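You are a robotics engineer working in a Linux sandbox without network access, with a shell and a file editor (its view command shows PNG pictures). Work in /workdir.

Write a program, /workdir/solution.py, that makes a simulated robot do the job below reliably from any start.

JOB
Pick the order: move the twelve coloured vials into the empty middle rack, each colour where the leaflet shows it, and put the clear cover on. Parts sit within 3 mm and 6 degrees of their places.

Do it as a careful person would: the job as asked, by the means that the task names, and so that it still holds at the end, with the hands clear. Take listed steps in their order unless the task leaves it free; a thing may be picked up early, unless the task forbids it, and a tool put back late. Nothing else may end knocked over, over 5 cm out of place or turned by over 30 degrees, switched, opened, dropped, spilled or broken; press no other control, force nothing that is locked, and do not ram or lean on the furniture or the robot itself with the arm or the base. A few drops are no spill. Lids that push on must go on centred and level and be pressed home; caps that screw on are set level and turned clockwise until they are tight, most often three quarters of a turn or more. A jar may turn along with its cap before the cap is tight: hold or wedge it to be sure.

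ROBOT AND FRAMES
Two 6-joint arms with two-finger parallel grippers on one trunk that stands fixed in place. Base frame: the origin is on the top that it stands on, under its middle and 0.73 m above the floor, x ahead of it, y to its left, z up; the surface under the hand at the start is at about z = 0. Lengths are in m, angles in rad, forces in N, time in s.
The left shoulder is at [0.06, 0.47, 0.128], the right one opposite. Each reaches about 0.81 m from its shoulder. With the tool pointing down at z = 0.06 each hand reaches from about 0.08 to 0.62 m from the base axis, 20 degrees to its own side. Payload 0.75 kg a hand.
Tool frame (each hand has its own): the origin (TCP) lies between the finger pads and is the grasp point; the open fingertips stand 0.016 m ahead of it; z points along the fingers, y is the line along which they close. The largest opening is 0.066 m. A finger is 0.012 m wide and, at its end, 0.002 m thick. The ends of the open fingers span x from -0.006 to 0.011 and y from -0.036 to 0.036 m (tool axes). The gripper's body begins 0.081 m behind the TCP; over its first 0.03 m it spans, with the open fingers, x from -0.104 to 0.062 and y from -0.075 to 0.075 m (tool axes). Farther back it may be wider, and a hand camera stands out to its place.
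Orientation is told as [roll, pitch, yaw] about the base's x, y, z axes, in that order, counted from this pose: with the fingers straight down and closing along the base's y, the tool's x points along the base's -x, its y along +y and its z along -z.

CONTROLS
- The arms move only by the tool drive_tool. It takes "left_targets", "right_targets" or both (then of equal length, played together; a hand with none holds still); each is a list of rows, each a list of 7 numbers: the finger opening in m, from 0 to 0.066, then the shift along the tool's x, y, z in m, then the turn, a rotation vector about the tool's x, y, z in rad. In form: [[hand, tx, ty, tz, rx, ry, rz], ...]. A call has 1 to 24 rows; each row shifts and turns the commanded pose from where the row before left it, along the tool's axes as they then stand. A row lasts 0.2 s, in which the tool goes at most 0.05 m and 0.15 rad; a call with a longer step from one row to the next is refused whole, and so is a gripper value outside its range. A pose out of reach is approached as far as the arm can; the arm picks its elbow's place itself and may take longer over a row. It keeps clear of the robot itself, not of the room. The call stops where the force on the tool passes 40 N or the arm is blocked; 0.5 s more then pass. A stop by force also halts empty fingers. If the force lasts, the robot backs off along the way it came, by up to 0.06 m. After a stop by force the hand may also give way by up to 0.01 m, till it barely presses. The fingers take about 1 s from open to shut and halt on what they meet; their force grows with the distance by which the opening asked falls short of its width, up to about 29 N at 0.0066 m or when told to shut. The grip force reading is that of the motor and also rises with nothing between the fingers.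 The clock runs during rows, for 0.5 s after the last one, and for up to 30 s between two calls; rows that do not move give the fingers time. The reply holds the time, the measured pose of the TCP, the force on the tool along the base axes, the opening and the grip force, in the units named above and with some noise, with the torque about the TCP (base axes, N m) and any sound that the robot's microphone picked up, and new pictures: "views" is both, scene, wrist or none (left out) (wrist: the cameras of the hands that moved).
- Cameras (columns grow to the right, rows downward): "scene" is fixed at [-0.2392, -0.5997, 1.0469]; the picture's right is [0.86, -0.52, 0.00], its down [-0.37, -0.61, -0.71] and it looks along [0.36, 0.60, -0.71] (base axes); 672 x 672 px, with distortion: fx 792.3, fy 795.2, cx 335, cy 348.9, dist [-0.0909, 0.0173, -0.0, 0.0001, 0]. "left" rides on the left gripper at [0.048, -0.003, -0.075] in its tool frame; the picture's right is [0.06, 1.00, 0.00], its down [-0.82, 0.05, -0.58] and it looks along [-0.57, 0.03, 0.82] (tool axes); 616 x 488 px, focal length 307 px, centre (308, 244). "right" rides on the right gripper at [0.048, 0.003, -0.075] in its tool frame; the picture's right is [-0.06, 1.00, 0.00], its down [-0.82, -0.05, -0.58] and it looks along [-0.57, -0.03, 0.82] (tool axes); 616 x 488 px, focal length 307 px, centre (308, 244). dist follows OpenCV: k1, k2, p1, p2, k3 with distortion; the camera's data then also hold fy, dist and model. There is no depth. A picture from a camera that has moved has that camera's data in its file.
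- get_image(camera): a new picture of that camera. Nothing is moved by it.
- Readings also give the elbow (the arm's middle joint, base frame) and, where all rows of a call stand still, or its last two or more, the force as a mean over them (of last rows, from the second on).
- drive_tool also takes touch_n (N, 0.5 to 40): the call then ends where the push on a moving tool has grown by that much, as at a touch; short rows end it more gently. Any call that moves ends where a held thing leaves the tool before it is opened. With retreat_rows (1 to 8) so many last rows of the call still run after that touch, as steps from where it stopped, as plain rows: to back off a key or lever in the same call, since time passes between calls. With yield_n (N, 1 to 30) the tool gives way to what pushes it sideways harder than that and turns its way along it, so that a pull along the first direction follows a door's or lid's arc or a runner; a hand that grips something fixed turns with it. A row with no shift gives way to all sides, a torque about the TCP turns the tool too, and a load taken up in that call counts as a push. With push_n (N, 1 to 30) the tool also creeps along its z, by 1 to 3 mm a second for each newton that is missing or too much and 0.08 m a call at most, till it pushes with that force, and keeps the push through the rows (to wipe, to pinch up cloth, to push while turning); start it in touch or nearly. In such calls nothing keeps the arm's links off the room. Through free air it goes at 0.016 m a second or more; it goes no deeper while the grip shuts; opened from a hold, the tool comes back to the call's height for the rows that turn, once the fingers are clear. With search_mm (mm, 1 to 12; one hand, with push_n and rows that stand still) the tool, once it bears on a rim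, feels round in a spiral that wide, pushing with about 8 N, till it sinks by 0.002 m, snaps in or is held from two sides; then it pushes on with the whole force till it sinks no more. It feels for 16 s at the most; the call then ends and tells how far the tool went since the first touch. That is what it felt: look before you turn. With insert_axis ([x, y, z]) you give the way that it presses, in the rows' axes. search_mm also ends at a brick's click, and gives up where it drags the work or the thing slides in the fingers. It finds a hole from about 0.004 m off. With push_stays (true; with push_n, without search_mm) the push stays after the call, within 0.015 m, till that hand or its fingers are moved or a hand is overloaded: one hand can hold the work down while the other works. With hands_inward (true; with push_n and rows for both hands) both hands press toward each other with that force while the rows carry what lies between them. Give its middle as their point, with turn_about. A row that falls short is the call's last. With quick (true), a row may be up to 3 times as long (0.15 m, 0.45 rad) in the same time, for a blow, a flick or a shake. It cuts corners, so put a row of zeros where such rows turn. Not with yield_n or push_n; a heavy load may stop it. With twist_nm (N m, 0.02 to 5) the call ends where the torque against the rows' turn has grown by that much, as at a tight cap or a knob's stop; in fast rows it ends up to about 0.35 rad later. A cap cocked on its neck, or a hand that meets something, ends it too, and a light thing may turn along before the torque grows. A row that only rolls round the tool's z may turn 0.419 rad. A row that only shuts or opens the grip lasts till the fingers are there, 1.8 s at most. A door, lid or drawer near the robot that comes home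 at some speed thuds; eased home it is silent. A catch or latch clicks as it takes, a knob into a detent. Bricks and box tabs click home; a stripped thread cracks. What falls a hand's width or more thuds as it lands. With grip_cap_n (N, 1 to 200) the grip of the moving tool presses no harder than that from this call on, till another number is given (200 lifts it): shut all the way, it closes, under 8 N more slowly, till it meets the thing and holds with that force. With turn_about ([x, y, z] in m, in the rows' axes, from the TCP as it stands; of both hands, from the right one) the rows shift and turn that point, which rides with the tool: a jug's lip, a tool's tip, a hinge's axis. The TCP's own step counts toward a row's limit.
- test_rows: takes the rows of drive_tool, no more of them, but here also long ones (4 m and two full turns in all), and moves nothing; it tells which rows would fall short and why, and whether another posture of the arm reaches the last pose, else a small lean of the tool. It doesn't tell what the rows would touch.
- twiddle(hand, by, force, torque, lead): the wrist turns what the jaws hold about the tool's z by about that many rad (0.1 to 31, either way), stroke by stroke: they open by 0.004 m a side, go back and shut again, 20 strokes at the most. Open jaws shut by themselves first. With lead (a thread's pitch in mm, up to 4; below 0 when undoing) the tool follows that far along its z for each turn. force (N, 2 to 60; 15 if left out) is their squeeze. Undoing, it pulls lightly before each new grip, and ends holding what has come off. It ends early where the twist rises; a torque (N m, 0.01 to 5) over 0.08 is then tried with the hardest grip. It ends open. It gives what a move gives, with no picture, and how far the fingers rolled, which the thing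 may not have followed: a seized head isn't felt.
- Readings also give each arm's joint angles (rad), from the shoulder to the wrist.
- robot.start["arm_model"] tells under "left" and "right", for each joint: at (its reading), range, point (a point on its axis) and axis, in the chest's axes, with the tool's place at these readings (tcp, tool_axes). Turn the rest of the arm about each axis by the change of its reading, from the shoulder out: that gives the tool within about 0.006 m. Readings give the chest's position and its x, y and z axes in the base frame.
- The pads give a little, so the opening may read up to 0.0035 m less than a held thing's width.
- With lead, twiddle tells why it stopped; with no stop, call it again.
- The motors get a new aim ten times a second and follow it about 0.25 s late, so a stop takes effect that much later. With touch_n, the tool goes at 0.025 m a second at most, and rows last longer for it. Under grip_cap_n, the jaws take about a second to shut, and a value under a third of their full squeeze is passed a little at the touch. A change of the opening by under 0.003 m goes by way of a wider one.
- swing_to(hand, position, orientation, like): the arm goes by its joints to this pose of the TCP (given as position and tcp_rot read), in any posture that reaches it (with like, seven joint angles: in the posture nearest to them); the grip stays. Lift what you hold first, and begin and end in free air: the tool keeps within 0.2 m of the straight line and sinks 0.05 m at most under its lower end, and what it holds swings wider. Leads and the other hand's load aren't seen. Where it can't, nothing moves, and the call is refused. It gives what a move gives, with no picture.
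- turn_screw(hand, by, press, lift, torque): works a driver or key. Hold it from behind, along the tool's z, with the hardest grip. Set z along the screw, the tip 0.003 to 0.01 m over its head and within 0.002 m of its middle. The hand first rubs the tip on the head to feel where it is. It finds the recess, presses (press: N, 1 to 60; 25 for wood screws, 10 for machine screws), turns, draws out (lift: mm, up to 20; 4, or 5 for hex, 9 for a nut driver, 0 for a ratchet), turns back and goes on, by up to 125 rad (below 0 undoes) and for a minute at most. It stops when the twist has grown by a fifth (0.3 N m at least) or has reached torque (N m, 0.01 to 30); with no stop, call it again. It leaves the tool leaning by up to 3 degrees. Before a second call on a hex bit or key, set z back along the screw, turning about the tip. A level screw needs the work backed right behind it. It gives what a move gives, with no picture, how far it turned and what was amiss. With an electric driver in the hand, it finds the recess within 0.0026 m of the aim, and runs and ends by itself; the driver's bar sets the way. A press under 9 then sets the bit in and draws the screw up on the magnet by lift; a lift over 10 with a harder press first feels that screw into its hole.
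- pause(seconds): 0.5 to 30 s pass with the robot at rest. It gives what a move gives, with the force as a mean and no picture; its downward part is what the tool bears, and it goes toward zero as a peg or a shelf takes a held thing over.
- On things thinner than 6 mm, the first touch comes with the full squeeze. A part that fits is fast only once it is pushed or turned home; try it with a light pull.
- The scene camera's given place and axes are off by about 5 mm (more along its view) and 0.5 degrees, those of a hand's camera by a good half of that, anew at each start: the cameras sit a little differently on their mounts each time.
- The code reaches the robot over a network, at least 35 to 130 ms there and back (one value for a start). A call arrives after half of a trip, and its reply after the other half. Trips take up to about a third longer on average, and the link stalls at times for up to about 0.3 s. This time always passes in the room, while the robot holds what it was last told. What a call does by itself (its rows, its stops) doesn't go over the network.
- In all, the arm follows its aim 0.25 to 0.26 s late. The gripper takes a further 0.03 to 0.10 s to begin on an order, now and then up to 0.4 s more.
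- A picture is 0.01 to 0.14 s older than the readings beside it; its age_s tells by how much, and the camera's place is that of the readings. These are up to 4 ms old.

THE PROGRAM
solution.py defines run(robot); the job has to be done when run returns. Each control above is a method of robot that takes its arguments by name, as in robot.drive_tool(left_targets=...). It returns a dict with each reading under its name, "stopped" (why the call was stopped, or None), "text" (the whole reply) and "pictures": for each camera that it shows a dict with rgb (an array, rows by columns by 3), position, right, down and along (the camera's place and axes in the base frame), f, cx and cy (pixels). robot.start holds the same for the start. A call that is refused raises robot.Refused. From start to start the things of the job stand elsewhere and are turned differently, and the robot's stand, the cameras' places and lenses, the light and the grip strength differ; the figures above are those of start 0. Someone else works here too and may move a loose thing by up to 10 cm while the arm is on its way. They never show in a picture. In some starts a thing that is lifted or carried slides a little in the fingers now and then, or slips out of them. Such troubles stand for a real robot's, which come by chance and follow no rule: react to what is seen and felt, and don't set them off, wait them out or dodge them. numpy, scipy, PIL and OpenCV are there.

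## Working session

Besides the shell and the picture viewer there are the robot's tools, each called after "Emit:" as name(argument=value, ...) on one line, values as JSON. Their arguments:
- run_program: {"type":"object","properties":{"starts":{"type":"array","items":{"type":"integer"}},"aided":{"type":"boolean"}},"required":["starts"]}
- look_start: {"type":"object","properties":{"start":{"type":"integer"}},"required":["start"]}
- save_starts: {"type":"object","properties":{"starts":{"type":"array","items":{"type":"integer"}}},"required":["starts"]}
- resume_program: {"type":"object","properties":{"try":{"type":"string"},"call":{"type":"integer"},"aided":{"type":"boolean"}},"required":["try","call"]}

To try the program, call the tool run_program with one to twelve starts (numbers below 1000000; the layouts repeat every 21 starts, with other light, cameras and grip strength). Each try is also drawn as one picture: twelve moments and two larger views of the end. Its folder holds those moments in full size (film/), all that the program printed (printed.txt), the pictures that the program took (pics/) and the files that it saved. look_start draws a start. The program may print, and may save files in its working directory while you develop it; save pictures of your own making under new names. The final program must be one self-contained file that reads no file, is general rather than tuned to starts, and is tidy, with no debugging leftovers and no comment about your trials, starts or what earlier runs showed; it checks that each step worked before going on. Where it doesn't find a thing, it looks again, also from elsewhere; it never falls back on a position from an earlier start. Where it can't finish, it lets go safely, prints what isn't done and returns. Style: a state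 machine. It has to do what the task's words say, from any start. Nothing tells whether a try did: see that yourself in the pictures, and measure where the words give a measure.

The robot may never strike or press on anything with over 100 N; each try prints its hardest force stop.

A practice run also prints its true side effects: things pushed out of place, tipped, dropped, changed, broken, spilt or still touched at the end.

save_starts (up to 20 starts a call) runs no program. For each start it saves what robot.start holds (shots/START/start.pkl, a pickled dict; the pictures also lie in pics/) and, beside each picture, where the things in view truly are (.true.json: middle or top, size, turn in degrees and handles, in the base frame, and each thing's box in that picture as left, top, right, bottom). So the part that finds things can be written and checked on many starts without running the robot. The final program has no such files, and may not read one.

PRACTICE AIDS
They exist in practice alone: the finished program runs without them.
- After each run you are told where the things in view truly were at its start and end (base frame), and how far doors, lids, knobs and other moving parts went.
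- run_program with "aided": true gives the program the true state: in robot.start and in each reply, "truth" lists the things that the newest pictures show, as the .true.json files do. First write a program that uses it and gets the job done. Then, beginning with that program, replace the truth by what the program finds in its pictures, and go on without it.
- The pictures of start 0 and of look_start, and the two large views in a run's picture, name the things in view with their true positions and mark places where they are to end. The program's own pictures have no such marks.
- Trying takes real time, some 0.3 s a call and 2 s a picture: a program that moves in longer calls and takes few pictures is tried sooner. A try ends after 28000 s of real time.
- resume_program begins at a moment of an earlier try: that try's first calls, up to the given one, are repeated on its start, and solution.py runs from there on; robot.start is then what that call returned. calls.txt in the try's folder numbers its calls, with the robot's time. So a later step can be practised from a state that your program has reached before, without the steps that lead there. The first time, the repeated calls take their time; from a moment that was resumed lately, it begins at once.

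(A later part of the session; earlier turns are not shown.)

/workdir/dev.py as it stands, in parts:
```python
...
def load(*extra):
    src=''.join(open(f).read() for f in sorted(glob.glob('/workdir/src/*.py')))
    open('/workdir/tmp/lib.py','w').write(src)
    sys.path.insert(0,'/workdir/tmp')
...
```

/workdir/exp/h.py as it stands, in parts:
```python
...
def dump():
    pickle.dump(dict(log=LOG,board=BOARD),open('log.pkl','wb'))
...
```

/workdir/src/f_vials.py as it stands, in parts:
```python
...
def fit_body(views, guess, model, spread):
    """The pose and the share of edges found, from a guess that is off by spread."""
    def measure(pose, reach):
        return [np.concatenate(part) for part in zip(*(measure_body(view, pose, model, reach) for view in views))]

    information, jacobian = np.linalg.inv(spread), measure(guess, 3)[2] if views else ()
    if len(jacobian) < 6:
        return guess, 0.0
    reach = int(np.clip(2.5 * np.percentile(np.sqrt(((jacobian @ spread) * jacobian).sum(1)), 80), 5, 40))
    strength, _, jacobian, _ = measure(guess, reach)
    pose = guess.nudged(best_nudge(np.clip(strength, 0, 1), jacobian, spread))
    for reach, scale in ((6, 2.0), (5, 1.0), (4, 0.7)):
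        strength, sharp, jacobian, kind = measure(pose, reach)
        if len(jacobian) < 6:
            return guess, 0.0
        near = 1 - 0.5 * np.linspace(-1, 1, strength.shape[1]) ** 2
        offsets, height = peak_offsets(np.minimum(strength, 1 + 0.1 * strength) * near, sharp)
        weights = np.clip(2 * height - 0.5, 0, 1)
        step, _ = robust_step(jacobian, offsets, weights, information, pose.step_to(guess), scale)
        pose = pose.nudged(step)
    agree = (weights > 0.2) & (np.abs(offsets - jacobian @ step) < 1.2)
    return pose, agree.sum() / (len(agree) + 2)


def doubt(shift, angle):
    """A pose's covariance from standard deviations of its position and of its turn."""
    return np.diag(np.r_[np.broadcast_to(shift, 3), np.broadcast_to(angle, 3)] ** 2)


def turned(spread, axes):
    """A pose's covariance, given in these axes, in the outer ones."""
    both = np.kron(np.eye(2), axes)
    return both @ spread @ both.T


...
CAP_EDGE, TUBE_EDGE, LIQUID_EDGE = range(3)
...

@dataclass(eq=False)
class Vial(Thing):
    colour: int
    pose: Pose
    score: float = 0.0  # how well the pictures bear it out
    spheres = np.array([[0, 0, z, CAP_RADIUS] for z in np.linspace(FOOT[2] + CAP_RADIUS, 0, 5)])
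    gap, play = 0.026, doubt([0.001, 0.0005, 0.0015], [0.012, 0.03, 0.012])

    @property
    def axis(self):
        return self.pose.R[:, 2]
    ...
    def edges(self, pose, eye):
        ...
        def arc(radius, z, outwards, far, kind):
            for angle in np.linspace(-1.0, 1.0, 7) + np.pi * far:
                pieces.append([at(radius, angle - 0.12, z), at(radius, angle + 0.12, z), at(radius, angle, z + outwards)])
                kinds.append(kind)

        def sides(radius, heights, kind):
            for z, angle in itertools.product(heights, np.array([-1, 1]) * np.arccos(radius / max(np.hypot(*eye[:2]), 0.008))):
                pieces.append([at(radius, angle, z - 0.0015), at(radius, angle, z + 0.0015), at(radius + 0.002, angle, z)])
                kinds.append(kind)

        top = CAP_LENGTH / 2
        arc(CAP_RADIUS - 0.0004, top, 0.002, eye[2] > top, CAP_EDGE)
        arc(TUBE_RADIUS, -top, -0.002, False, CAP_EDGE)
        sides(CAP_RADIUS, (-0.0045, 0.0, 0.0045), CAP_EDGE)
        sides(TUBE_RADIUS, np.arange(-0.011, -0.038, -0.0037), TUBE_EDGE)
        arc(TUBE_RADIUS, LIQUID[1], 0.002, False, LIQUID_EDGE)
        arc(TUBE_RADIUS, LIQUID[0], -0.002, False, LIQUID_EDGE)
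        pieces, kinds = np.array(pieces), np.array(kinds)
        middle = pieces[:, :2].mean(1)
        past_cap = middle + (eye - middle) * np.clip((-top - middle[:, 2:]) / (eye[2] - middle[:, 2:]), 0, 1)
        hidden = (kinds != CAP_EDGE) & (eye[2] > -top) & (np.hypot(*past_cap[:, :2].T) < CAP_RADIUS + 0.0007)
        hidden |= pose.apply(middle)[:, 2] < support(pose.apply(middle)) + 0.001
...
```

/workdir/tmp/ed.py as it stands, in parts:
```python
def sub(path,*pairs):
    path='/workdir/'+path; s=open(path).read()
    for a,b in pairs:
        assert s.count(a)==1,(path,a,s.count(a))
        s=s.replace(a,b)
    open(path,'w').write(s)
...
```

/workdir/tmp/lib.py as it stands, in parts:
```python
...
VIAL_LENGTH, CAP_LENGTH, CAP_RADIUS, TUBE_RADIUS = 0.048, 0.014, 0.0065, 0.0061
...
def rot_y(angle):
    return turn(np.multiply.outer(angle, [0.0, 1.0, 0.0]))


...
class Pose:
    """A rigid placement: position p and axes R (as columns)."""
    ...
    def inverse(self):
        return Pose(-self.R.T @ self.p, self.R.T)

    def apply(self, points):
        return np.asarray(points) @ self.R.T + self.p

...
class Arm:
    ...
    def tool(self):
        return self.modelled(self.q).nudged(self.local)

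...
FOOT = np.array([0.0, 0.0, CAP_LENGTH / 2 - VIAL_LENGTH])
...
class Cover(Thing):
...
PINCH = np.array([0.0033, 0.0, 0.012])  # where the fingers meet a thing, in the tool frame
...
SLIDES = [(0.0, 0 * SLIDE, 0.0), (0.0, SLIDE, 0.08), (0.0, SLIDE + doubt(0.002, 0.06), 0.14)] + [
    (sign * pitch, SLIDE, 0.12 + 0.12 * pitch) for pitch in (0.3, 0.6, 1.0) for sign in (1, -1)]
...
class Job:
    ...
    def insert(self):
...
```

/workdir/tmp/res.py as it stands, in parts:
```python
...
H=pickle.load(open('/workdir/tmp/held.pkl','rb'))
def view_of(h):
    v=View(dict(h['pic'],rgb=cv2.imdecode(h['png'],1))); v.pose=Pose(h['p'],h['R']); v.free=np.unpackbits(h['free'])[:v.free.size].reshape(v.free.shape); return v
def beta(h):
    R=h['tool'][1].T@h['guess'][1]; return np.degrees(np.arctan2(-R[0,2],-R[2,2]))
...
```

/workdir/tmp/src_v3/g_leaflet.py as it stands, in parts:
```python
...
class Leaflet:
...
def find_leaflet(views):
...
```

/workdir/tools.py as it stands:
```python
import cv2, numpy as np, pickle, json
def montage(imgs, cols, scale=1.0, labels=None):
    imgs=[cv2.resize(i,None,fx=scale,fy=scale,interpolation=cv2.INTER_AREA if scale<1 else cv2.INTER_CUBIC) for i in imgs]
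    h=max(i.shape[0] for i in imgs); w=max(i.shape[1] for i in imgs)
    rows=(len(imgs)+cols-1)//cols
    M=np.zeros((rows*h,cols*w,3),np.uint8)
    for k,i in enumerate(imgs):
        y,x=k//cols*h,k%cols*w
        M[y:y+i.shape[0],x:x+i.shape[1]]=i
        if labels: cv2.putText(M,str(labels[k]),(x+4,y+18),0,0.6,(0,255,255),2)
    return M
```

```bash
cd /workdir && head -c 29000 src/j_job.py
```

```text
# ----------------------------------------------------------------------------------------------
# The job, as a state machine
# ----------------------------------------------------------------------------------------------
STATIONS = ((-0.03, 0.08), (-0.11, 0.14), (-0.2, 0.07), (-0.2, 0.22), (-0.17, 0.35), (-0.11, 0.27),
            (-0.03, 0.33), (0.03, 0.2), (0.11, 0.33), (0.13, 0.2), (0.09, 0.07))  # x and |y| of what is looked at
FAR_STATIONS = ((-0.28, 0.15), (-0.1, 0.48), (0.05, 0.48), (0.2, 0.45), (0.22, 0.3))
RACK_STATIONS = np.array([[0.0, -0.05, 0.05], [0.03, 0.0, 0.05], [0.0, 0.05, 0.05], [-0.03, 0.0, 0.05]])
# Kept clear of until the first survey has shown what is there: the leaflet's side, and all that lies about.
UNSEEN = [Solid(Pose(np.array([0.273, 0.0, 0.105]), rot_y(np.radians(30))), (0.05, 0.4, 0.15)),
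          upright((0, 0), (0.25, 0.65), 0.068)]
MOST_TROUBLES, MOST_SECONDS, MOST_TRIES = 30, 2150, 8
# How a load may have moved in the fingers: its turn about the line along which they close, its further doubt
# beyond its play, and the share of its edges that it takes to outweigh its having stayed.
SLIDE = doubt([0.004, 0.0, 0.006], [0.0, 0.13, 0.0])
SLIDES = [(0.0, 0 * SLIDE, 0.0), (0.0, SLIDE, 0.08), (0.0, SLIDE + doubt(0.002, 0.06), 0.14)] + [
    (sign * pitch, SLIDE, 0.12 + 0.12 * pitch) for pitch in (0.3, 0.6, 1.0) for sign in (1, -1)]


class State(Enum):
    FIND_BOARD = auto()
    SURVEY = auto()
    CHOOSE = auto()
    TAKE = auto()
    CARRY = auto()
    INSERT = auto()
    SET_DOWN = auto()
    CHECK_RACK = auto()
    CHOOSE_COVER = auto()
    PUT_COVER = auto()
    CHECK_COVER = auto()
    RECOVER = auto()
    FINISH = auto()
    DONE = auto()


class Job:
    def __init__(self, robot):
        self.robot, self.random = robot, np.random.default_rng(0)
        self.arms = [Arm(robot, "right"), Arm(robot, "left")]
        self.arm = self.arms[1]  # the arm at work; the other one is parked
        self.leaflet = self.order = self.cover = None
        self.vials, self.towel, self.stocked = [], [], set(range(12, len(WELLS)))
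        self.thing = self.origin = self.move = self.hold = self.planner = None  # what is being moved, and how
        self.surveys = self.troubles = self.tries = 0
        self.trouble = None
        self.misses = 0  # surveys since a vial last went in
        self.filled = self.covered = False

    def run(self):
        state = State.FIND_BOARD
        while state is not State.DONE:
            try:
                state = getattr(self, state.name.lower())()
            except (Trouble, self.robot.Refused) as trouble:
                print(f"{state.name}: {trouble}")
                self.trouble, self.troubles = trouble, self.troubles + 1
                if state in (State.TAKE, State.INSERT, State.SET_DOWN, State.PUT_COVER) and not self.has_lost():
                    self.move.arm.failures.append(self.move.tool)
                state = (State.RECOVER if self.troubles < MOST_TROUBLES else
                         State.FINISH if self.troubles < MOST_TROUBLES + 3 else State.DONE)
        if not self.filled:
            print("Not done: wells", ", ".join(f"{'ABC'[well // 4]}{well % 4 + 1}" for well in self.open_wells()) or "unchecked")
        print("The order is picked and covered." if self.covered else "Not done: the cover is not on.")

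    # -- what is known ------------------------------------------------------------------------
    def solids(self):
        """All that a hand has to keep away from, but for the thing that it is after."""
        solids = fixtures(self.arm.base) + self.towel + ([self.leaflet.solid()] if self.leaflet else UNSEEN)
        solids += [upright(WELLS[well], (CAP_RADIUS,) * 2, SEATED + CAP_LENGTH / 2, is_round=True) for well in self.stocked]
        solids += [vial.solid() for vial in self.vials if vial is not self.thing]
        return solids + (self.cover.solids() if self.cover and self.cover is not self.thing else [])

    def spheres(self):
        hand = hand_spheres(max(self.arm.opening, self.arm.width))
        if self.hold is None:
            return hand
        return np.concatenate([hand, np.c_[self.hold.apply(self.thing.spheres[:, :3]), self.thing.spheres[:, 3]]])

    def placed(self, vial):
        return vial.well is not None and vial.well < 12 and self.order[vial.well] == vial.colour

    def open_wells(self):
        filled = {vial.well for vial in self.vials if self.placed(vial)}
        return [well for well in range(12) if well not in filled]

    def holds(self):
        return self.arm.opening == 0 and self.arm.width > 0.006

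    def has_lost(self):
        return self.hold is not None and not self.holds()

    def is_late(self):
        return self.arm.time > MOST_SECONDS

    def locate(self, view):
        standing = [vial.pose.apply(UP * CAP_LENGTH / 2) for vial in self.vials if vial.axis[2] > 0.9]
        return self.arm.locate(view, standing)

    def look(self):
        view = self.arm.picture()
        self.locate(view)
        return view

    def look_at_load(self):
        """Locates the hand, and finds how the thing now sits in its fingers."""
        if self.has_lost():
            raise Trouble("the hand has lost what it held")
        self.thing.pose = self.arm.tool @ self.hold
        view = self.look()
        tool, fits = self.arm.tool, []
        for pitch, spread, handicap in SLIDES:
            self.thing.pose = tool @ Pose(PINCH - rot_y(pitch) @ PINCH, rot_y(pitch)) @ self.hold
            share = self.thing.refit([view], turned(self.thing.play + spread, tool.R))
            fits.append((share - handicap, self.thing.pose))
            if fits[-1][0] > 0.62:
                break
        share, pose = max(fits, key=lambda fit: fit[0])
        if share > 0.3:
            self.hold = tool.inverse() @ pose
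        self.thing.pose = tool @ self.hold

    # -- moves that several states share ------------------------------------------------------
    def go(self, target, look=False):
        travel(self.arm, target, self.solids(), self.spheres(), look)

    def rise(self, look=False, height=TRAVEL_HEIGHT):
        rise_clear(self.arm, self.spheres(), look, height)

    def park(self):
        base = self.arm.base
        self.go(Pose(base.apply([0.25, self.arm.shoulder[1], 0.22]), base.R @ TOOL_DOWN))

    def use(self, arm):
        if arm is not self.arm:
            self.park()
            self.arm = arm

    def views_of(self, points, distance, heading=0.0):
        """Pictures of the points, not yet located, with the fingers wide open."""
        self.thing, views = None, []
        self.rise()
        self.arm.opening = WIDE_OPEN
        for point in points:
            pose = viewpoint(self.arm, point, distance, self.solids(), self.spheres(), heading)
            if pose is not None:
                try:
                    self.go(pose, look=True)
                    views.append(self.arm.picture())
                except OutOfReach:
                    self.arm.failures.append(pose)
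        return views

    def located_views_of(self, points, distance, heading=0.0):
        views = self.views_of(points, distance, heading)
        for view in views:
            self.locate(view)
        return views

    def is_in_place(self, vial, views):
        """Whether the views, or else closer ones without their glare, show a vial in the well that wants it."""
        pose, looks = vial.pose, itertools.chain([views], (
            self.located_views_of([vial.pose.p], 0.135, heading) for heading in (0.0, 2.0, -2.0)))
        for views in looks:
            if vial.confirmed(views) and self.placed(vial):
                return True
            vial.pose = pose
        return False

    def lower(self, place, height):
        """Brings the load over its place, then down to a height above it, and looks again.
        Returns the tool's pose with the load in its place; None if the load has slid too far for that."""
        planned = self.hold
        self.go(place @ self.hold.inverse(), look=True)
        for low in (False, True):
            if low:
                self.arm.move((place @ self.hold.inverse()).shifted(height * UP), look=True)
            self.look_at_load()
            if np.linalg.norm(planned.step_to(self.hold) / [0.007, 0.007, 0.015, 0.2, 0.2, 0.2]) > 1:
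                self.rise(look=True)
                return None
        return place @ self.hold.inverse()

    def let_go(self, opening):
        """Opens the fingers, draws them straight up, and looks."""
        self.arm.grip(opening)
        self.hold = None
        self.arm.creep(self.arm.tool.shifted(0.012 * UP), stride=0.004)
        self.arm.move(raised(self.arm.tool.shifted(0.025 * UP), self.spheres()), look=True, exact=False)
        return self.look()

    # -- the states ---------------------------------------------------------------------------
    def find_board(self):
        pictures = self.robot.start["pictures"]
        if self.troubles:
            for arm in self.arms:
                arm.start_from(Pose(np.zeros(3), np.eye(3)))
                arm.move(Pose(np.array([0.25, arm.shoulder[1] * self.random.uniform(0.4, 1), 0.25]), tool_axes(0.0, 0.3)), 0.03)
            pictures = {camera: self.robot.get_image(camera=camera)["pictures"][camera] for camera in pictures}
        base = find_board([View(pictures["scene"])]) or find_board([View(picture) for picture in pictures.values()])
        if base is None:
            raise Trouble("the board is not in sight")
        for arm in self.arms:
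            arm.start_from(base)
        return State.SURVEY

    def survey(self):
        """Each hand looks over its half of the table, each time from other places."""
        views, again = [], self.surveys > 0
        if self.is_late():
            return State.FINISH
        for arm in (self.arms[::-1] if again and self.arm is self.arms[1] else self.arms):
            self.use(arm)
            stations = np.array(STATIONS + FAR_STATIONS * (self.misses > 1)) * (1, np.sign(arm.shoulder[1]))
            stations += again * self.random.uniform(-0.025, 0.025, stations.shape)
            distance, heading = (0.27, 0.0) + again * self.random.uniform((-0.06, -0.5), (0.0, 0.5))
            own = self.views_of(np.c_[stations, np.full(len(stations), 0.02)], distance, heading)
            if not again:
                arm.calibrate_mount(own)
            if sum(self.locate(view) for view in own) < 3:
                raise Trouble("the hand's camera does not recognise the board")
            views += own
        self.surveys, self.misses = self.surveys + 1, self.misses + 1
        self.leaflet = find_leaflet(views) or self.leaflet
        if self.order is None and self.leaflet:
            self.order = self.leaflet.read(views)
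        if self.order is None:
            raise Trouble("the leaflet cannot be read")
        self.towel, self.cover = [Towel(views)], find_cover(views, [self.cover.pose] if self.cover else [])
        if self.filled:
            return State.CHOOSE_COVER
        found = [vial for vial in self.vials if self.placed(vial) and self.is_in_place(vial, views)]
        found = find_vials(views, fixtures(self.arm.base) + [self.leaflet.solid()] + self.towel, found)
        self.vials = [vial for colour in range(len(COLOURS))
                      for vial in [vial for vial in found if vial.colour == colour][:sum(self.order == colour)]]
        self.stocked -= {vial.well for vial in self.vials}
        return State.CHOOSE

    def choose(self):
        """Picks the next well, row by row as the leaflet has it, and a vial for it."""
        wells, loose = self.open_wells(), [vial for vial in self.vials if not self.placed(vial)]
        if not wells:
            return State.CHECK_RACK
        if self.is_late():
            return State.FINISH
        shoulders = np.array([arm.frames()[0].p[:2] for arm in self.arms])
        cost = np.zeros((len(wells), len(loose)))
        for (i, well), (j, vial) in itertools.product(enumerate(wells), enumerate(loose)):
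            shoulder = shoulders[np.linalg.norm(shoulders - vial.pose.p[:2], axis=1).argmin()]
            cost[i, j] = (((WELLS[well] - shoulder) ** 2).sum() + 10 * (vial.colour != self.order[well])
                          - 0.002 * (12 - well) * (vial is self.thing))
        pairs = [(wells[i], loose[j]) for i, j in zip(*linear_sum_assignment(cost)) if cost[i, j] < 5]
        if self.misses < 3 and wells[0] not in dict(pairs):
            raise Trouble(f"no {COLOURS[self.order[wells[0]]]} vial is in sight")
        for well, self.thing in pairs:
            self.planner = Planner(self.arms, well, self.solids())
            self.move = self.planner.take_move(self.thing)
            if np.isfinite(self.move.value):
                return State.TAKE
        raise Trouble("no vial that is needed can be reached")

    def take(self):
        """Grips the chosen thing, if a close look finds it where it was, and lifts it."""
        thing, target = self.thing, self.move.tool
        self.use(self.move.arm)
        self.rise()
        self.arm.opening = thing.gap
        seen = thing.pose = target @ self.move.hold
        self.go(target, look=True)
        for height in (None, 0.025):
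            if height is not None:
                if self.arm.tool.p[2] < target.p[2] + height + 0.012:
                    break
                self.arm.move(target.shifted(height * UP), look=True)
            view = self.look()
            share = thing.refit([view], doubt([0.002, 0.002, 0.0006 if view.located else 0.002], [0.004, 0.004, 0.03]))
            if share < 0.4 or np.linalg.norm(thing.pose.p - seen.p) > 0.007:
                thing.pose = seen
                raise Trouble("the thing to take is not where it was")
            target = thing.pose @ self.move.hold.inverse()
        self.tries, self.origin = 0, thing.pose
        self.arm.move(target.shifted(0.018 * UP))
        if self.arm.creep(target, stride=0.004) > 0.004:
            raise Trouble("the fingers met something")
        self.arm.grip(0.0)
        if not self.holds() or self.arm.width > 0.016:
            raise Trouble("the grip missed")
        self.hold = self.arm.tool.inverse() @ thing.pose
        self.hold = self.hold.shifted([0, -self.hold.apply(thing.pose.local(target.apply(PINCH)))[1], 0])
        if within(thing.pose.p, RACKS, RACK_HALF) and self.arm.creep(self.arm.tool.shifted(0.024 * UP), stride=0.004) > 0.004:
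            self.let_go(thing.gap)
            raise Trouble("the thing sticks in the rack")
        self.rise(look=True)
        return State.CARRY

    def carry(self):
        """Sees how the load is held, and decides where it goes: back where it was if nothing else works."""
        self.look_at_load()
        self.tries += 1
        if self.thing is self.cover:
            self.move, state = seat_move(self.arm, self.hold, self.solids()), State.PUT_COVER
        else:
            self.move = self.planner.leave_move(self.arm, self.hold, insert=self.tries < MOST_TRIES - 2)
            state = State.SET_DOWN if self.move.well is None else State.INSERT
        if self.tries < MOST_TRIES and np.isfinite(self.move.value):
            return state
        self.move = Move(0.0, self.arm, self.origin @ self.hold.inverse(), self.hold)
        self.arm.failures.append(self.move.tool)
        return State.SET_DOWN

    def insert(self):
        vial = self.thing
        target = self.lower(self.move.tool @ self.hold, 0.032)
        if target is None:
            return State.CARRY
        aside = unit(target.R[:, 0] * (1, 1, 0)) * 0.0015 * (self.tries > 2) * (-1) ** self.tries
        if self.arm.creep(target.shifted(aside), self.hold.apply(FOOT)) > 0.011:
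            self.arm.creep(self.arm.tool.shifted(0.012 * UP), self.hold.apply(FOOT), stride=0.004)
            self.rise(look=True)
            return State.CARRY
        vial.pose = Pose(np.r_[WELLS[self.move.well], SEATED], np.eye(3))
        if not self.is_in_place(vial, [self.let_go(RELEASE_GAP)]):
            raise Trouble("the vial does not sit in its well")
        self.misses = 0
        return State.CHOOSE

    def set_down(self):
        thing, place = self.thing, self.move.tool @ self.hold
        target = self.lower(place, 0.02)
        if target is None:
            return State.CARRY
        self.arm.creep(target.shifted(-0.003 * UP), self.hold.p)
        thing.pose = Pose(np.r_[self.arm.tool.apply(self.hold.p)[:2], place.p[2]], place.R)
        if thing.refit([self.let_go(thing.gap)], doubt([0.003, 0.003, 0.0006], [0.004, 0.004, 0.05])) < 0.4:
            raise Trouble("the thing is not where it was put")
        return State.CHOOSE_COVER if self.filled else State.CHOOSE

    def check_rack(self):
        views = self.located_views_of(RACK_STATIONS, 0.22)
        if not all(self.is_in_place(vial, views) for vial in self.vials):
            raise Trouble("the rack does not look like the leaflet")
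        self.filled = True
        return State.CHOOSE_COVER

    def choose_cover(self):
        if self.cover is None:
            raise Trouble("the cover is not in sight")
        if self.cover.seated:
            self.covered = True
        if self.covered or self.is_late():
            return State.FINISH
        self.thing = self.cover
        self.move = cover_move(self.arms, self.cover, self.solids())
        if not np.isfinite(self.move.value):
            raise Trouble("the cover cannot be reached")
        return State.TAKE

    def put_cover(self):
        """Lowers the cover over the vials and presses it onto the rack's ledge."""
        place = self.move.tool @ self.hold
        target = self.lower(place, 0.02)
        if target is None:
            return State.CARRY
        if self.arm.creep(target.shifted(-0.008 * UP), self.hold.p) > 0.012:
            self.rise(look=True)
            return State.CARRY
        self.cover.pose = place
        self.let_go(self.cover.gap)
        return State.CHECK_COVER

    def check_cover(self):
        if self.cover.refit(self.located_views_of(RACK_STATIONS, 0.22), doubt(0.002, 0.03)) < 0.4:
            raise Trouble("the cover is not seen on the rack")
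        return State.CHOOSE_COVER

    def recover(self):
        """Goes on with what is still held; else lets go, gets clear, and looks anew if something may have moved."""
        if self.surveys == 0:
            return State.FIND_BOARD
        if self.has_lost():
            self.thing.drop(self.arm.tool @ self.hold)
        elif self.hold is not None:
            self.rise(look=True)
            return State.CARRY
        elif self.arm.opening == 0:
            self.arm.grip(min(self.arm.width + 0.012, WIDE_OPEN))
        elif isinstance(self.trouble, OutOfReach) and self.order is not None:
            return State.CHOOSE_COVER if self.filled else State.CHOOSE
        self.hold = None
        self.rise(height=0.125)
        return State.SURVEY

    def finish(self):
        """Sets down what is still held, and takes the hand away."""
        if self.hold is not None and self.holds():
            self.arm.creep(self.arm.tool.shifted(-self.arm.tool.p[2] * UP), stride=0.005)
            self.let_go(self.thing.gap)
        self.thing = self.hold = None
        if self.surveys:
            self.park()
        return State.DONE


def run(robot):
    Job(robot).run()
```

```bash
cd /workdir && sed -n 195,235p src/b_view.py; cat tmp/ed.py tmp/sumrun.py tmp/held.py tmp/res.py tmp/moved.py build.py
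```

```text
    use[use] = ~behind_vials(view.pose.p, middle[use], vials)
    colours = edge_profiles(image, a[use], b[use], normal[use], reach + 2)
    strength, sharp = edge_strengths(colours, kind[use])
    jacobian = np.einsum("ni,nij->nj", normal[use], view.pixel_jacobian(middle[use]))
    return strength, sharp, jacobian, kind[use], middle[use]


def locate_camera(view, spread, vials=()):
    """Corrects view.pose, given as off by the covariance spread. Returns the information gained or None."""
    guess, image = view.pose, view.rgb.astype(np.float32)
    information = np.linalg.inv(spread)
    strength, _, jacobian, _, _ = measure_edges(view, image, 2, vials, ALL_EDGES)
    if len(jacobian) < 10:
        return None
    reach = int(np.clip(3 * np.percentile(np.sqrt(((jacobian @ spread) * jacobian).sum(1)), 80), 6, 70))
    kinds = (OUTLINE, MAT_EDGE, LABEL_EDGE) if reach > 14 else ALL_EDGES
    strength, _, jacobian, _, _ = measure_edges(view, image, reach, vials, kinds)
    view.pose = view.pose.nudged(best_nudge(np.clip(strength, 0, 1), jacobian, spread))
    for reach, scale in ((8, 3.0), (5, 1.5), (3, 0.9), (3, 0.7)):
        strength, sharp, jacobian, kind, middle = measure_edges(view, image, reach, vials, ALL_EDGES)
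        near = 1 - 0.5 * np.linspace(-1, 1, strength.shape[1]) ** 2
        offsets, height = peak_offsets(np.minimum(strength, 1 + 0.1 * strength) * near, sharp)
        weights = np.clip(2 * height - 0.5, 0, 1) * np.where(kind == MAT_EDGE, 0.5, 1.5)
        step, gained = robust_step(jacobian, offsets, weights, information, view.pose.step_to(guess), scale)
        view.pose = view.pose.nudged(step)
    agree = (weights > 0.2) & (np.abs(offsets - jacobian @ step) < 1.0)
    view.debug = (middle, kind, offsets - jacobian @ step, weights, agree)
    view.located = bool(agree.sum() >= 10 and agree.mean() > 0.3)
    if not view.located:
        view.pose = guess
    return gained if view.located else None


def best_nudge(strength, jacobian, spread):
    """The step, likely under spread, that puts most edges on strong places: a random search that narrows."""
    if len(strength) == 0:
        return np.zeros(len(spread))
    rng, root = np.random.default_rng(0), np.linalg.cholesky(spread)
    moves, rows = jacobian @ root, np.arange(len(strength))
    half = strength.shape[1] // 2
    pool, blur = np.zeros((1, len(spread))), max(half / 9, 1.2)
def sub(path,*pairs):
    path='/workdir/'+path; s=open(path).read()
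    for a,b in pairs:
        assert s.count(a)==1,(path,a,s.count(a))
        s=s.replace(a,b)
    open(path,'w').write(s)
def between(path,a,b):
    s=open('/workdir/'+path).read(); i=s.index(a); return s[i:s.index(b,i)] if b else s[i:]
import sys,re,glob,numpy as np
np.set_printoptions(precision=1,suppress=True,linewidth=200)
for f in sorted(glob.glob(f'/workdir/runs/{sys.argv[1]}*/out.txt')):
    L=open(f).read().splitlines(); E=[]; n=lambda k:sum(l.startswith(k) for l in L)
    print('==',f.split('/')[3],'takes',n('TAKE'),'ins',n('INSERT'),'set',n('SET_DOWN'),'put',n('PUT_COVER'),'surv',n('SURVEY'),'noloc',sum('loc False' in l for l in L),L[-1][:80])
    state=''; fmax=0
    for i,l in enumerate(L):
        if l[:1].isupper(): state=l.split()[0]; first=True
        if 'TROUBLE' in l or ('SET_DOWN' in l and 'val 0.0' in l): print('  ',i+1,state,l.strip()[:130])
        m=re.match(r'\s+(held|fit) pic (\d+) ([\d.]+) step \[([^]]*)\] tilt ([\d.]+) (?:err\(tool\) \[([^]]*)\] true tilt (\d+))?',l+' ')
        if m:
            st=np.array(m.group(4).split(),float); e=np.array((m.group(6) or '0 0 0').split(),float)
            if (m.group(1)=='held' and (np.linalg.norm(st[:3])>3 or np.abs(st[3:]).max()>80)) or np.abs(e).max()>3.2 or float(m.group(3))<0.42: print('  ',i+1,state,re.sub(' +',' ',l)[:150])
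        m=re.match(r'\s+creep r \[([^]]*)\] t \[([^]]*)\] z \[([^]]*)\] F \[([^]]*)\]',l)
        if m:
            r,t,z,F=(np.array(g.split(),float) for g in m.groups())
            if state=='INSERT' and first and (z[-1]>2 or F.max()>9): print('  ',i+1,'insert: z',z[-4:],'F',F[-4:],'Fmax',F.max(),'at z',z[F.argmax()],'r,t',r[F.argmax()],t[F.argmax()])
            if state=='TAKE' and first and (z[-1]>2 or F.max()>9): print('  ',i+1,'take: z',z[-4:],'F',F[-4:])
            if np.abs(F).max()>25: print('  ',i+1,state,'force',np.abs(F).max())
            first=False
import sys; sys.path.insert(0,'/workdir')
from dev import *
# collect the held pictures of some runs
out=[]
for run in sys.argv[1:]:
    V=load_views(run); board=pickle.load(open(f'/workdir/runs/{run}/log.pkl','rb'))['board']
    for n,v in enumerate(V):
        l=v.l
        if 'fits' in l and 0.006<l['width']<0.016:
            col,g,p,sp,r=l['fits'][0]; c=Pose(*g).apply([0,0,-0.017] if col>=0 else [0,0,0.0295])
            T=[t for t in l['truth'] if ('vial' in t['name'])==(col>=0)]
            t=min(T,key=lambda t:np.linalg.norm(np.array(t['centre'])-board-c),default=None)
            out.append(dict(run=run,n=n,png=l['png'],pic={k:x for k,x in l['pic'].items() if k!='rgb'},free=l['free'],p=l['p'],R=l['R'],ok=l['ok'],tool=l['tool'],col=col,guess=g,fit=p,share=r,true=t and (np.array(t['centre'])-board,t['tilt'])))
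pickle.dump(out,open('/workdir/tmp/held.pkl','wb')); print(len(out))
import sys; sys.path.insert(0,'/workdir')
from dev import *
H=pickle.load(open('/workdir/tmp/held.pkl','rb'))
def view_of(h):
    v=View(dict(h['pic'],rgb=cv2.imdecode(h['png'],1))); v.pose=Pose(h['p'],h['R']); v.free=np.unpackbits(h['free'])[:v.free.size].reshape(v.free.shape); return v
def beta(h):
    R=h['tool'][1].T@h['guess'][1]; return np.degrees(np.arctan2(-R[0,2],-R[2,2]))
if __name__=='__main__':
  R={}
  for h in H:
    if h['col']<0 or h['share']<0.5: continue
    v=view_of(h); th=Vial(h['col'],Pose(*h['guess'])); th.refit([v],turned(th.play,h['tool'][1]))
    pcs,kind=th.edges(th.pose,v.pose.p); a,b,o=(v.project(th.pose.apply(pcs[:,k])) for k in range(3)); nrm=outward_normals(a,b,o)
    use=v.shows((a+b)/2-2*nrm,1)&v.shows((a+b)/2+2*nrm,1)
    st,sh,J,k=measure_body(v,th.pose,th,6); off,hh=peak_offsets(np.minimum(st,1+0.1*st),sh)
    px=np.abs(((o-(a+b)/2)*nrm).sum(1))[use]/2; pcs=pcs[use]
    isarc=np.abs(pcs[:,0,2]-pcs[:,1,2])<1e-6
    name=np.where(isarc,np.char.add('arc',np.round(pcs[:,0,2]*1000).astype(int).astype(str)),np.where(k==0,'capside','tube'))
    b=beta(h); g=int(np.digitize(b,[-75,-25,5,25,45,75]))
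    for nm in set(name):
        m=(name==nm)&(hh>0.5)
        if m.sum()>=3: R.setdefault((g,nm),[]).append((np.median(off[m]),np.median(px[m])))
  for g in range(7): print(['<-75','-52','0','10-20','30','42-60','>75'][g],'  '.join(f"{nm}: {np.median([r[0] for r in R[k]]):+.2f}px/{np.median([r[1] for r in R[k]]):.1f} ({len(R[k])})" for k in sorted(R) if k[0]==g for nm in [k[1]]))
import sys,pickle,numpy as np
np.set_printoptions(precision=1,suppress=True)
for run in sys.argv[1:]:
    D=pickle.load(open(f'/workdir/runs/{run}/log.pkl','rb')); last={}; print('==',run)
    for n,l in enumerate(D['log']):
        for t in l['truth']:
            if 'vial' in t['name']: continue
            p=(np.array(t['centre'])-D['board'])*1000; k=t['name']
            if k in last and np.linalg.norm(p-last[k][0])>1.5 and l['tag'] not in('put_cover','carry'): print('  ',k,last[k][1:],last[k][0],'->',(n,l['tag']),p)
            last[k]=(p,n,l['tag'])
import glob,sys
src=''.join(open(f).read() for f in sorted(glob.glob('/workdir/src/*.py')))
for f in sys.argv[1:]: src+='\n\n'+open(f).read()
open('/workdir/solution.py','w').write(src)
compile(src,'solution.py','exec')
print(len(src.splitlines()),'lines')
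```

```bash
cd /workdir && cp -r src tmp/src_v4 && cat dev.py tmp/sl3.py; grep -n "fit_body\|refit(" src/*.py exp/dbg.py tmp/fv.py
```

```text
import glob,pickle,json,sys,time
def load(*extra):
    src=''.join(open(f).read() for f in sorted(glob.glob('/workdir/src/*.py')))
    open('/workdir/tmp/lib.py','w').write(src)
    sys.path.insert(0,'/workdir/tmp')
load()
from lib import *
from tools import montage
np.set_printoptions(precision=2,suppress=True,linewidth=200)
def board_true(st):
    T=json.load(open(f'/workdir/shots/{st%21}/pics/000_scene.true.json'))['things']
    b=[t['centre'] for t in T if t['name'].startswith('black') and abs(t['centre'][2]-0.035)<0.001]
    b=max(b,key=lambda c:c[0]); return np.array([b[0]-0.06,b[1]-0.245,0])
def draw_loc(v,s=1):
    im=cv2.resize(v.rgb[...,::-1],None,fx=s,fy=s,interpolation=cv2.INTER_CUBIC).copy()
    if hasattr(v,'debug'):
        m,k,o,w,a=v.debug
        for uv,ok,ww in zip(v.project(m),a,w):
            cv2.circle(im,tuple(np.rint((uv+.5)*s-.5).astype(int).tolist()),2,(0,255,0) if ok else (0,0,255) if ww>.2 else (255,0,255),-1)
    return im
def load_views(run):
    D=pickle.load(open(f'/workdir/runs/{run}/log.pkl','rb')); out=[]
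    for l in D['log']:
        if 'png' in l: l['pic']['rgb']=cv2.imdecode(l['png'],1)
        v=View(l['pic']); v.pose=Pose(l['p'],l['R']); v.free=np.unpackbits(l['free'])[:v.free.size].reshape(v.free.shape)
        v.tag=l['tag']; v.side=l['side']; v.l=l; v.located=l['ok'] is not False; out.append(v)
    return out
def truth(st):
    out=[]
    for s in (st%21,st%21+21):
      for c in ('scene','left','right'):
        try: T=json.load(open(f'/workdir/shots/{s}/pics/000_{c}.true.json'))['things']
        except FileNotFoundError: continue
        for t in T:
            p=np.array(t['centre'])-board_true(st)
            if not any(o['name']==t['name'] and np.linalg.norm(o['p']-p)<0.004 for o in out): out.append(dict(t,p=p))
    if st%21==19: out.append(dict(name='yellow capped vial',p=np.array([0.487,-0.116,0.024])-board_true(19),tilt=0,yaw=0))
    return out
RUNS=[r[14:] for r in sorted(glob.glob('/workdir/runs/010*'),key=lambda r:int(r.split('start')[1]))]+['009_start4']
def start_of(run): return int(run.split('start')[1])
NEW=[r[14:] for r in sorted(glob.glob('/workdir/runs/011*'),key=lambda r:int(r.split('start')[1]))]
class Rb: pass
def arms_of(run):
    st=start_of(run); r=Rb(); r.start=pickle.load(open(f'/workdir/shots/{st%21}/start.pkl','rb')); r.Refused=KeyError
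    J=Job(r)
    for a in J.arms: a.start_from(Pose(-board_true(st),np.eye(3)))
    return J
import sys; sys.path.insert(0,'/workdir')
from dev import *
np.set_printoptions(precision=1)
L=pickle.load(open(f'runs/013_start5/L.pkl','rb'))
for a,l in zip(L[14:56],L[15:57]):
    Pa,Pl=(Pose(*forward(x[3])[:2]) for x in (a,l)); Ca,Cl=(Pose(*forward(x[2])[:2]) for x in (a,l))
    f=lambda v:' '.join(f'{x:5.1f}' for x in np.clip(v*1000,-99,99))
    print(f'{l[1]:5}',l[7],'dc',f(l[2]-a[2]),'| dq',f(l[3]-a[3]),'| e',f(l[2]-l[3]),'| dp',f(Pl.p-Pa.p),'| F',f(l[6][:3]/1000))
src/f_vials.py:21:def fit_body(views, guess, model, spread):
src/f_vials.py:61:    def refit(self, views, spread):
src/f_vials.py:63:        self.pose, share = fit_body(views, self.pose, self, spread)
src/f_vials.py:142:        return (self.refit(views, doubt([0.0007, 0.0007, 0.001], 0.015)) > 0.4
src/f_vials.py:278:        share = vials[-1].refit(views, spread)
src/g_leaflet.py:78:    pose, share = fit_body(views, best[1], Leaflet, doubt([0.004, 0.003, 0.003], [0.01, 0.03, 0.04]))
src/h_cover.py:91:            if near and cover.refit(near, doubt(0.003, [0.05, 0.05, 0.04])) > 0.25:
src/h_cover.py:92:                share = cover.refit(near, doubt(0.001, 0.02))
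src/j_job.py:115:            share = self.thing.refit([view], turned(self.thing.play + spread, tool.R))
src/j_job.py:277:            share = thing.refit([view], doubt([0.002, 0.002, 0.0006 if view.located else 0.002], [0.004, 0.004, 0.03]))
src/j_job.py:335:        if thing.refit([self.let_go(thing.gap)], doubt([0.003, 0.003, 0.0006], [0.004, 0.004, 0.05])) < 0.4:
src/j_job.py:373:        if self.cover.refit(self.located_views_of(RACK_STATIONS, 0.22), doubt(0.002, 0.03)) < 0.4:
exp/dbg.py:47:def refit(th,views,spread):
exp/dbg.py:48:    g=th.pose; r=_refit(th,views,spread)
```

```bash
cd /workdir && cat > tmp/e1.py <<'EOF'
import sys; sys.path.insert(0,'/workdir/tmp')
from ed import *
sub('src/f_vials.py',
('''def fit_body(views, guess, model, spread):
    """The pose and the share of edges found, from a guess that is off by spread."""
''','''@dataclass
class Fit:
    pose: Pose
    found: int = 0  # the edges that the pictures bear out
    share: float = 0.0  # of those that they should show


def fit_body(views, guess, model, spread):
    """Fits the model to the views, from a guess at its pose that is off by spread."""
'''),
('''    if len(jacobian) < 6:
        return guess, 0.0
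    reach''','''    if len(jacobian) < 6:
        return Fit(guess)
    reach'''),
('''            return guess, 0.0
''','''            return Fit(guess)
'''),
('''    return pose, agree.sum() / (len(agree) + 2)''','''    return Fit(pose, agree.sum(), agree.sum() / (len(agree) + 2))'''),
('''        self.pose, share = fit_body(views, self.pose, self, spread)
        return share
''','''        fit = fit_body(views, self.pose, self, spread)
        self.pose = fit.pose
        return fit.share
'''),
('''        arc(TUBE_RADIUS, -top, -0.002, False, CAP_EDGE)
        sides(CAP_RADIUS, ''','''        arc(TUBE_RADIUS, 0.0006 - top, -0.002, False, CAP_EDGE)
        sides(CAP_RADIUS + 0.0002, '''))
sub('src/g_leaflet.py',
('''    pose, share = fit_body(views, best[1], Leaflet, doubt([0.004, 0.003, 0.003], [0.01, 0.03, 0.04]))
    find_leaflet.debug = (best[0], share)
    return Leaflet(pose) if share > 0.4 else None''','''    fit = fit_body(views, best[1], Leaflet, doubt([0.004, 0.003, 0.003], [0.01, 0.03, 0.04]))
    return Leaflet(fit.pose) if fit.share > 0.4 else None'''))
EOF
python3 tmp/e1.py && python3 tmp/res.py
cat > tmp/hyp.py <<'EOF'
import sys; sys.path.insert(0,'/workdir'); sys.path.insert(0,'/workdir/tmp')
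from res import *
# all hypotheses for each held picture, with and without a simulated slide
rng=np.random.default_rng(int(sys.argv[2])); out=[]
for n,h in enumerate(H):
    if n%2!=int(sys.argv[1]): continue
    v=view_of(h); tool=Pose(*h['tool']); g=Pose(*h['guess'])
    th=Vial(h['col'],g) if h['col']>=0 else Cover(g)
    ref=fit_body([v],g,th,turned(th.play,tool.R))
    for sim in (0,1):
        hold=tool.inverse()@g; s=np.zeros(3); pitch0=0
        if sim:
            if ref.share<0.6 or n%3: continue
            hold=tool.inverse()@ref.pose; pitch0=rng.choice([0,0,1,1,1])*rng.normal()*0.35; s=rng.normal(size=3)*[0.002,0,0.004]
            hold=Pose(PINCH-rot_y(pitch0)@PINCH+s,rot_y(pitch0))@hold
        F=[]
        for pitch,spread,_ in SLIDES:
            gg=tool@Pose(PINCH-rot_y(pitch)@PINCH,rot_y(pitch))@hold
            f=fit_body([v],gg,th,turned(th.play+spread,tool.R)); F.append((f.pose.p,f.pose.R,f.found,f.share))
            if not sim and len(F)==1 and f.share>0.7: break
        out.append(dict(n=n,sim=sim,pitch=pitch0,s=s,F=F,ref=(ref.pose.p,ref.pose.R),guess=((tool@hold).p,(tool@hold).R),beta=beta(h)))
pickle.dump(out,open(f'/workdir/tmp/hyp{sys.argv[1]}.pkl','wb'))
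EOF
export OMP_NUM_THREADS=1; time (python3 tmp/hyp.py 0 1 & sleep 3; python3 tmp/hyp.py 1 2; wait)
```

```text
<-75 arc-27: -0.46px/2.4 (18)  arc-38: -0.07px/2.0 (18)  arc-6: -0.16px/3.3 (13)  arc7: -0.01px/3.7 (18)  capside: +0.10px/3.4 (15)  tube: -0.06px/2.9 (15)
-52 arc-27: -0.09px/0.5 (9)  arc-38: -0.09px/0.5 (8)  arc-6: +0.38px/0.9 (3)  arc7: +0.02px/1.5 (7)  tube: -0.20px/2.3 (9)
0 arc-27: +0.50px/0.8 (277)  arc-38: +0.12px/0.6 (275)  arc-6: +0.05px/1.2 (273)  arc7: -0.00px/1.8 (124)  capside: -0.06px/3.1 (2)  tube: +0.07px/2.6 (278)
10-20 arc-27: +0.60px/1.2 (207)  arc-38: +0.14px/1.0 (206)  arc-6: +0.03px/1.8 (207)  arc7: -0.05px/2.4 (140)  tube: +0.05px/2.7 (207)
30 arc-27: +0.05px/1.8 (21)  arc-38: +0.18px/1.7 (21)  arc-6: +0.05px/2.4 (21)  arc7: +0.02px/2.7 (21)  tube: +0.02px/2.8 (21)
42-60 arc-27: -0.13px/3.2 (57)  arc-38: -0.05px/3.3 (57)  arc-6: -0.03px/3.3 (57)  arc7: -0.08px/2.9 (57)  capside: +0.07px/3.1 (2)  tube: -0.07px/3.2 (57)
>75 arc-27: -0.71px/2.6 (24)  arc-38: -0.08px/3.1 (24)  arc-6: -0.23px/1.5 (20)  arc7: -0.05px/1.2 (23)  capside: -0.27px/2.5 (7)  tube: -0.11px/3.5 (12)
real	0m36.236s
user	1m2.489s
sys	0m0.438s
```

```bash
cd /workdir && cat > tmp/hyp2.py <<'EOF'
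import sys; sys.path.insert(0,'/workdir'); sys.path.insert(0,'/workdir/tmp')
from res import *
D=pickle.load(open('tmp/hyp0.pkl','rb'))+pickle.load(open('tmp/hyp1.pkl','rb'))
hc=[s[2] for s in SLIDES]
def old(F):
    fits=[]
    for f,h in zip(F,hc):
        fits.append((f[3]-h,len(fits)))
        if fits[-1][0]>0.62: break
    b=max(fits); return b[1] if b[0]>0.3 else -1
def new(F,k=45,good=0.62,least=0.5):
    best=(F[0][2],0 if F[0][3]>0.3 else -1)
    if F[0][3]>good: return 0
    for i,(f,h) in enumerate(zip(F,hc)):
        if i and f[3]>least and f[2]-k*h>best[0]:
            best=(f[2]-k*h,i)
    return best[1]
def err(d,i):
    h=H[d['n']]; P=Pose(*d['guess']) if i<0 else Pose(*d['F'][i][:2]); R=Pose(*d['ref']); pt=FOOT if h['col']>=0 else np.zeros(3)
    return np.linalg.norm(P.apply(pt)-R.apply(pt))*1000, np.degrees(np.arccos(min(1,P.R[:,2]@R.R[:,2])))
for name,rule in (('old',old),('new',new),('new.55',lambda F:new(F,least=0.55)),('new30',lambda F:new(F,k=30)),('new60',lambda F:new(F,k=60)),('good.7',lambda F:new(F,good=0.7))):
    for sim in (0,1):
        E=np.array([(*err(d,rule(d['F'])),rule(d['F'])) for d in D if d['sim']==sim])
        print(name,'sim',sim,len(E),'moved',(E[:,2]>0).sum(),'none',(E[:,2]<0).sum(),'ang>4',(E[:,1]>4).sum(),'ang>10',(E[:,1]>10).sum(),'foot>2',(E[:,0]>2).sum(),'foot>5',(E[:,0]>5).sum())
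for d in D:
    if not d['sim'] and (new(d['F'])!=0 or old(d['F'])!=0):
        h=H[d['n']]; print(h['run'],h['n'],h['col'],round(d['beta']),old(d['F']),new(d['F']),[(int(f[2]),round(float(f[3]),2)) for f in d['F'][:5]],np.array(err(d,new(d['F']))),'true tilt',h['true'] and h['true'][1],[round(np.degrees(np.arccos(min(1,d['F'][i][1][2,2])))) for i in (0,new(d['F']))])
print(np.percentile([d['F'][0][3] for d in D if not d['sim']],[0,1,5,25,50,75]))
EOF
python3 tmp/hyp2.py
```

```text
old sim 0 664 moved 5 none 0 ang>4 4 ang>10 3 foot>2 5 foot>5 4
old sim 1 217 moved 115 none 0 ang>4 9 ang>10 5 foot>2 41 foot>5 7
new sim 0 664 moved 3 none 0 ang>4 2 ang>10 1 foot>2 3 foot>5 2
new sim 1 217 moved 113 none 0 ang>4 9 ang>10 5 foot>2 40 foot>5 6
new.55 sim 0 664 moved 3 none 0 ang>4 2 ang>10 1 foot>2 3 foot>5 2
new.55 sim 1 217 moved 113 none 0 ang>4 9 ang>10 5 foot>2 40 foot>5 6
new30 sim 0 664 moved 4 none 0 ang>4 2 ang>10 1 foot>2 3 foot>5 2
new30 sim 1 217 moved 114 none 0 ang>4 9 ang>10 4 foot>2 39 foot>5 5
new60 sim 0 664 moved 3 none 0 ang>4 2 ang>10 1 foot>2 3 foot>5 2
new60 sim 1 217 moved 113 none 0 ang>4 10 ang>10 6 foot>2 42 foot>5 7
good.7 sim 0 664 moved 7 none 0 ang>4 6 ang>10 2 foot>2 6 foot>5 3
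good.7 sim 1 217 moved 117 none 0 ang>4 8 ang>10 5 foot>2 36 foot>5 5
014_start8 105 -1 5 1 1 [(19, 0.51), (25, 0.64), (23, 0.61), (21, 0.51), (19, 0.44)] [4.33 4.89] true tilt 1 [4, 1]
014_start14 90 1 -52 1 0 [(11, 0.34), (9, 0.47), (13, 0.37), (9, 0.32), (14, 0.37)] [0. 0.] true tilt 90 [90, 90]
017_start210 68 0 -45 3 0 [(12, 0.4), (14, 0.44), (15, 0.5), (12, 0.8), (15, 0.43)] [0. 0.] true tilt 1 [0, 0]
014_start8 104 -1 9 1 1 [(12, 0.32), (23, 0.59), (16, 0.43), (18, 0.47), (16, 0.41)] [5.22 0.58] true tilt 0 [1, 1]
014_start14 91 1 -113 7 7 [(9, 0.23), (15, 0.38), (13, 0.37), (15, 0.37), (9, 0.24)] [42.45 60.98] true tilt 29 [89, 28]
[0.23 0.49 0.65 0.75 0.82 0.89]
```

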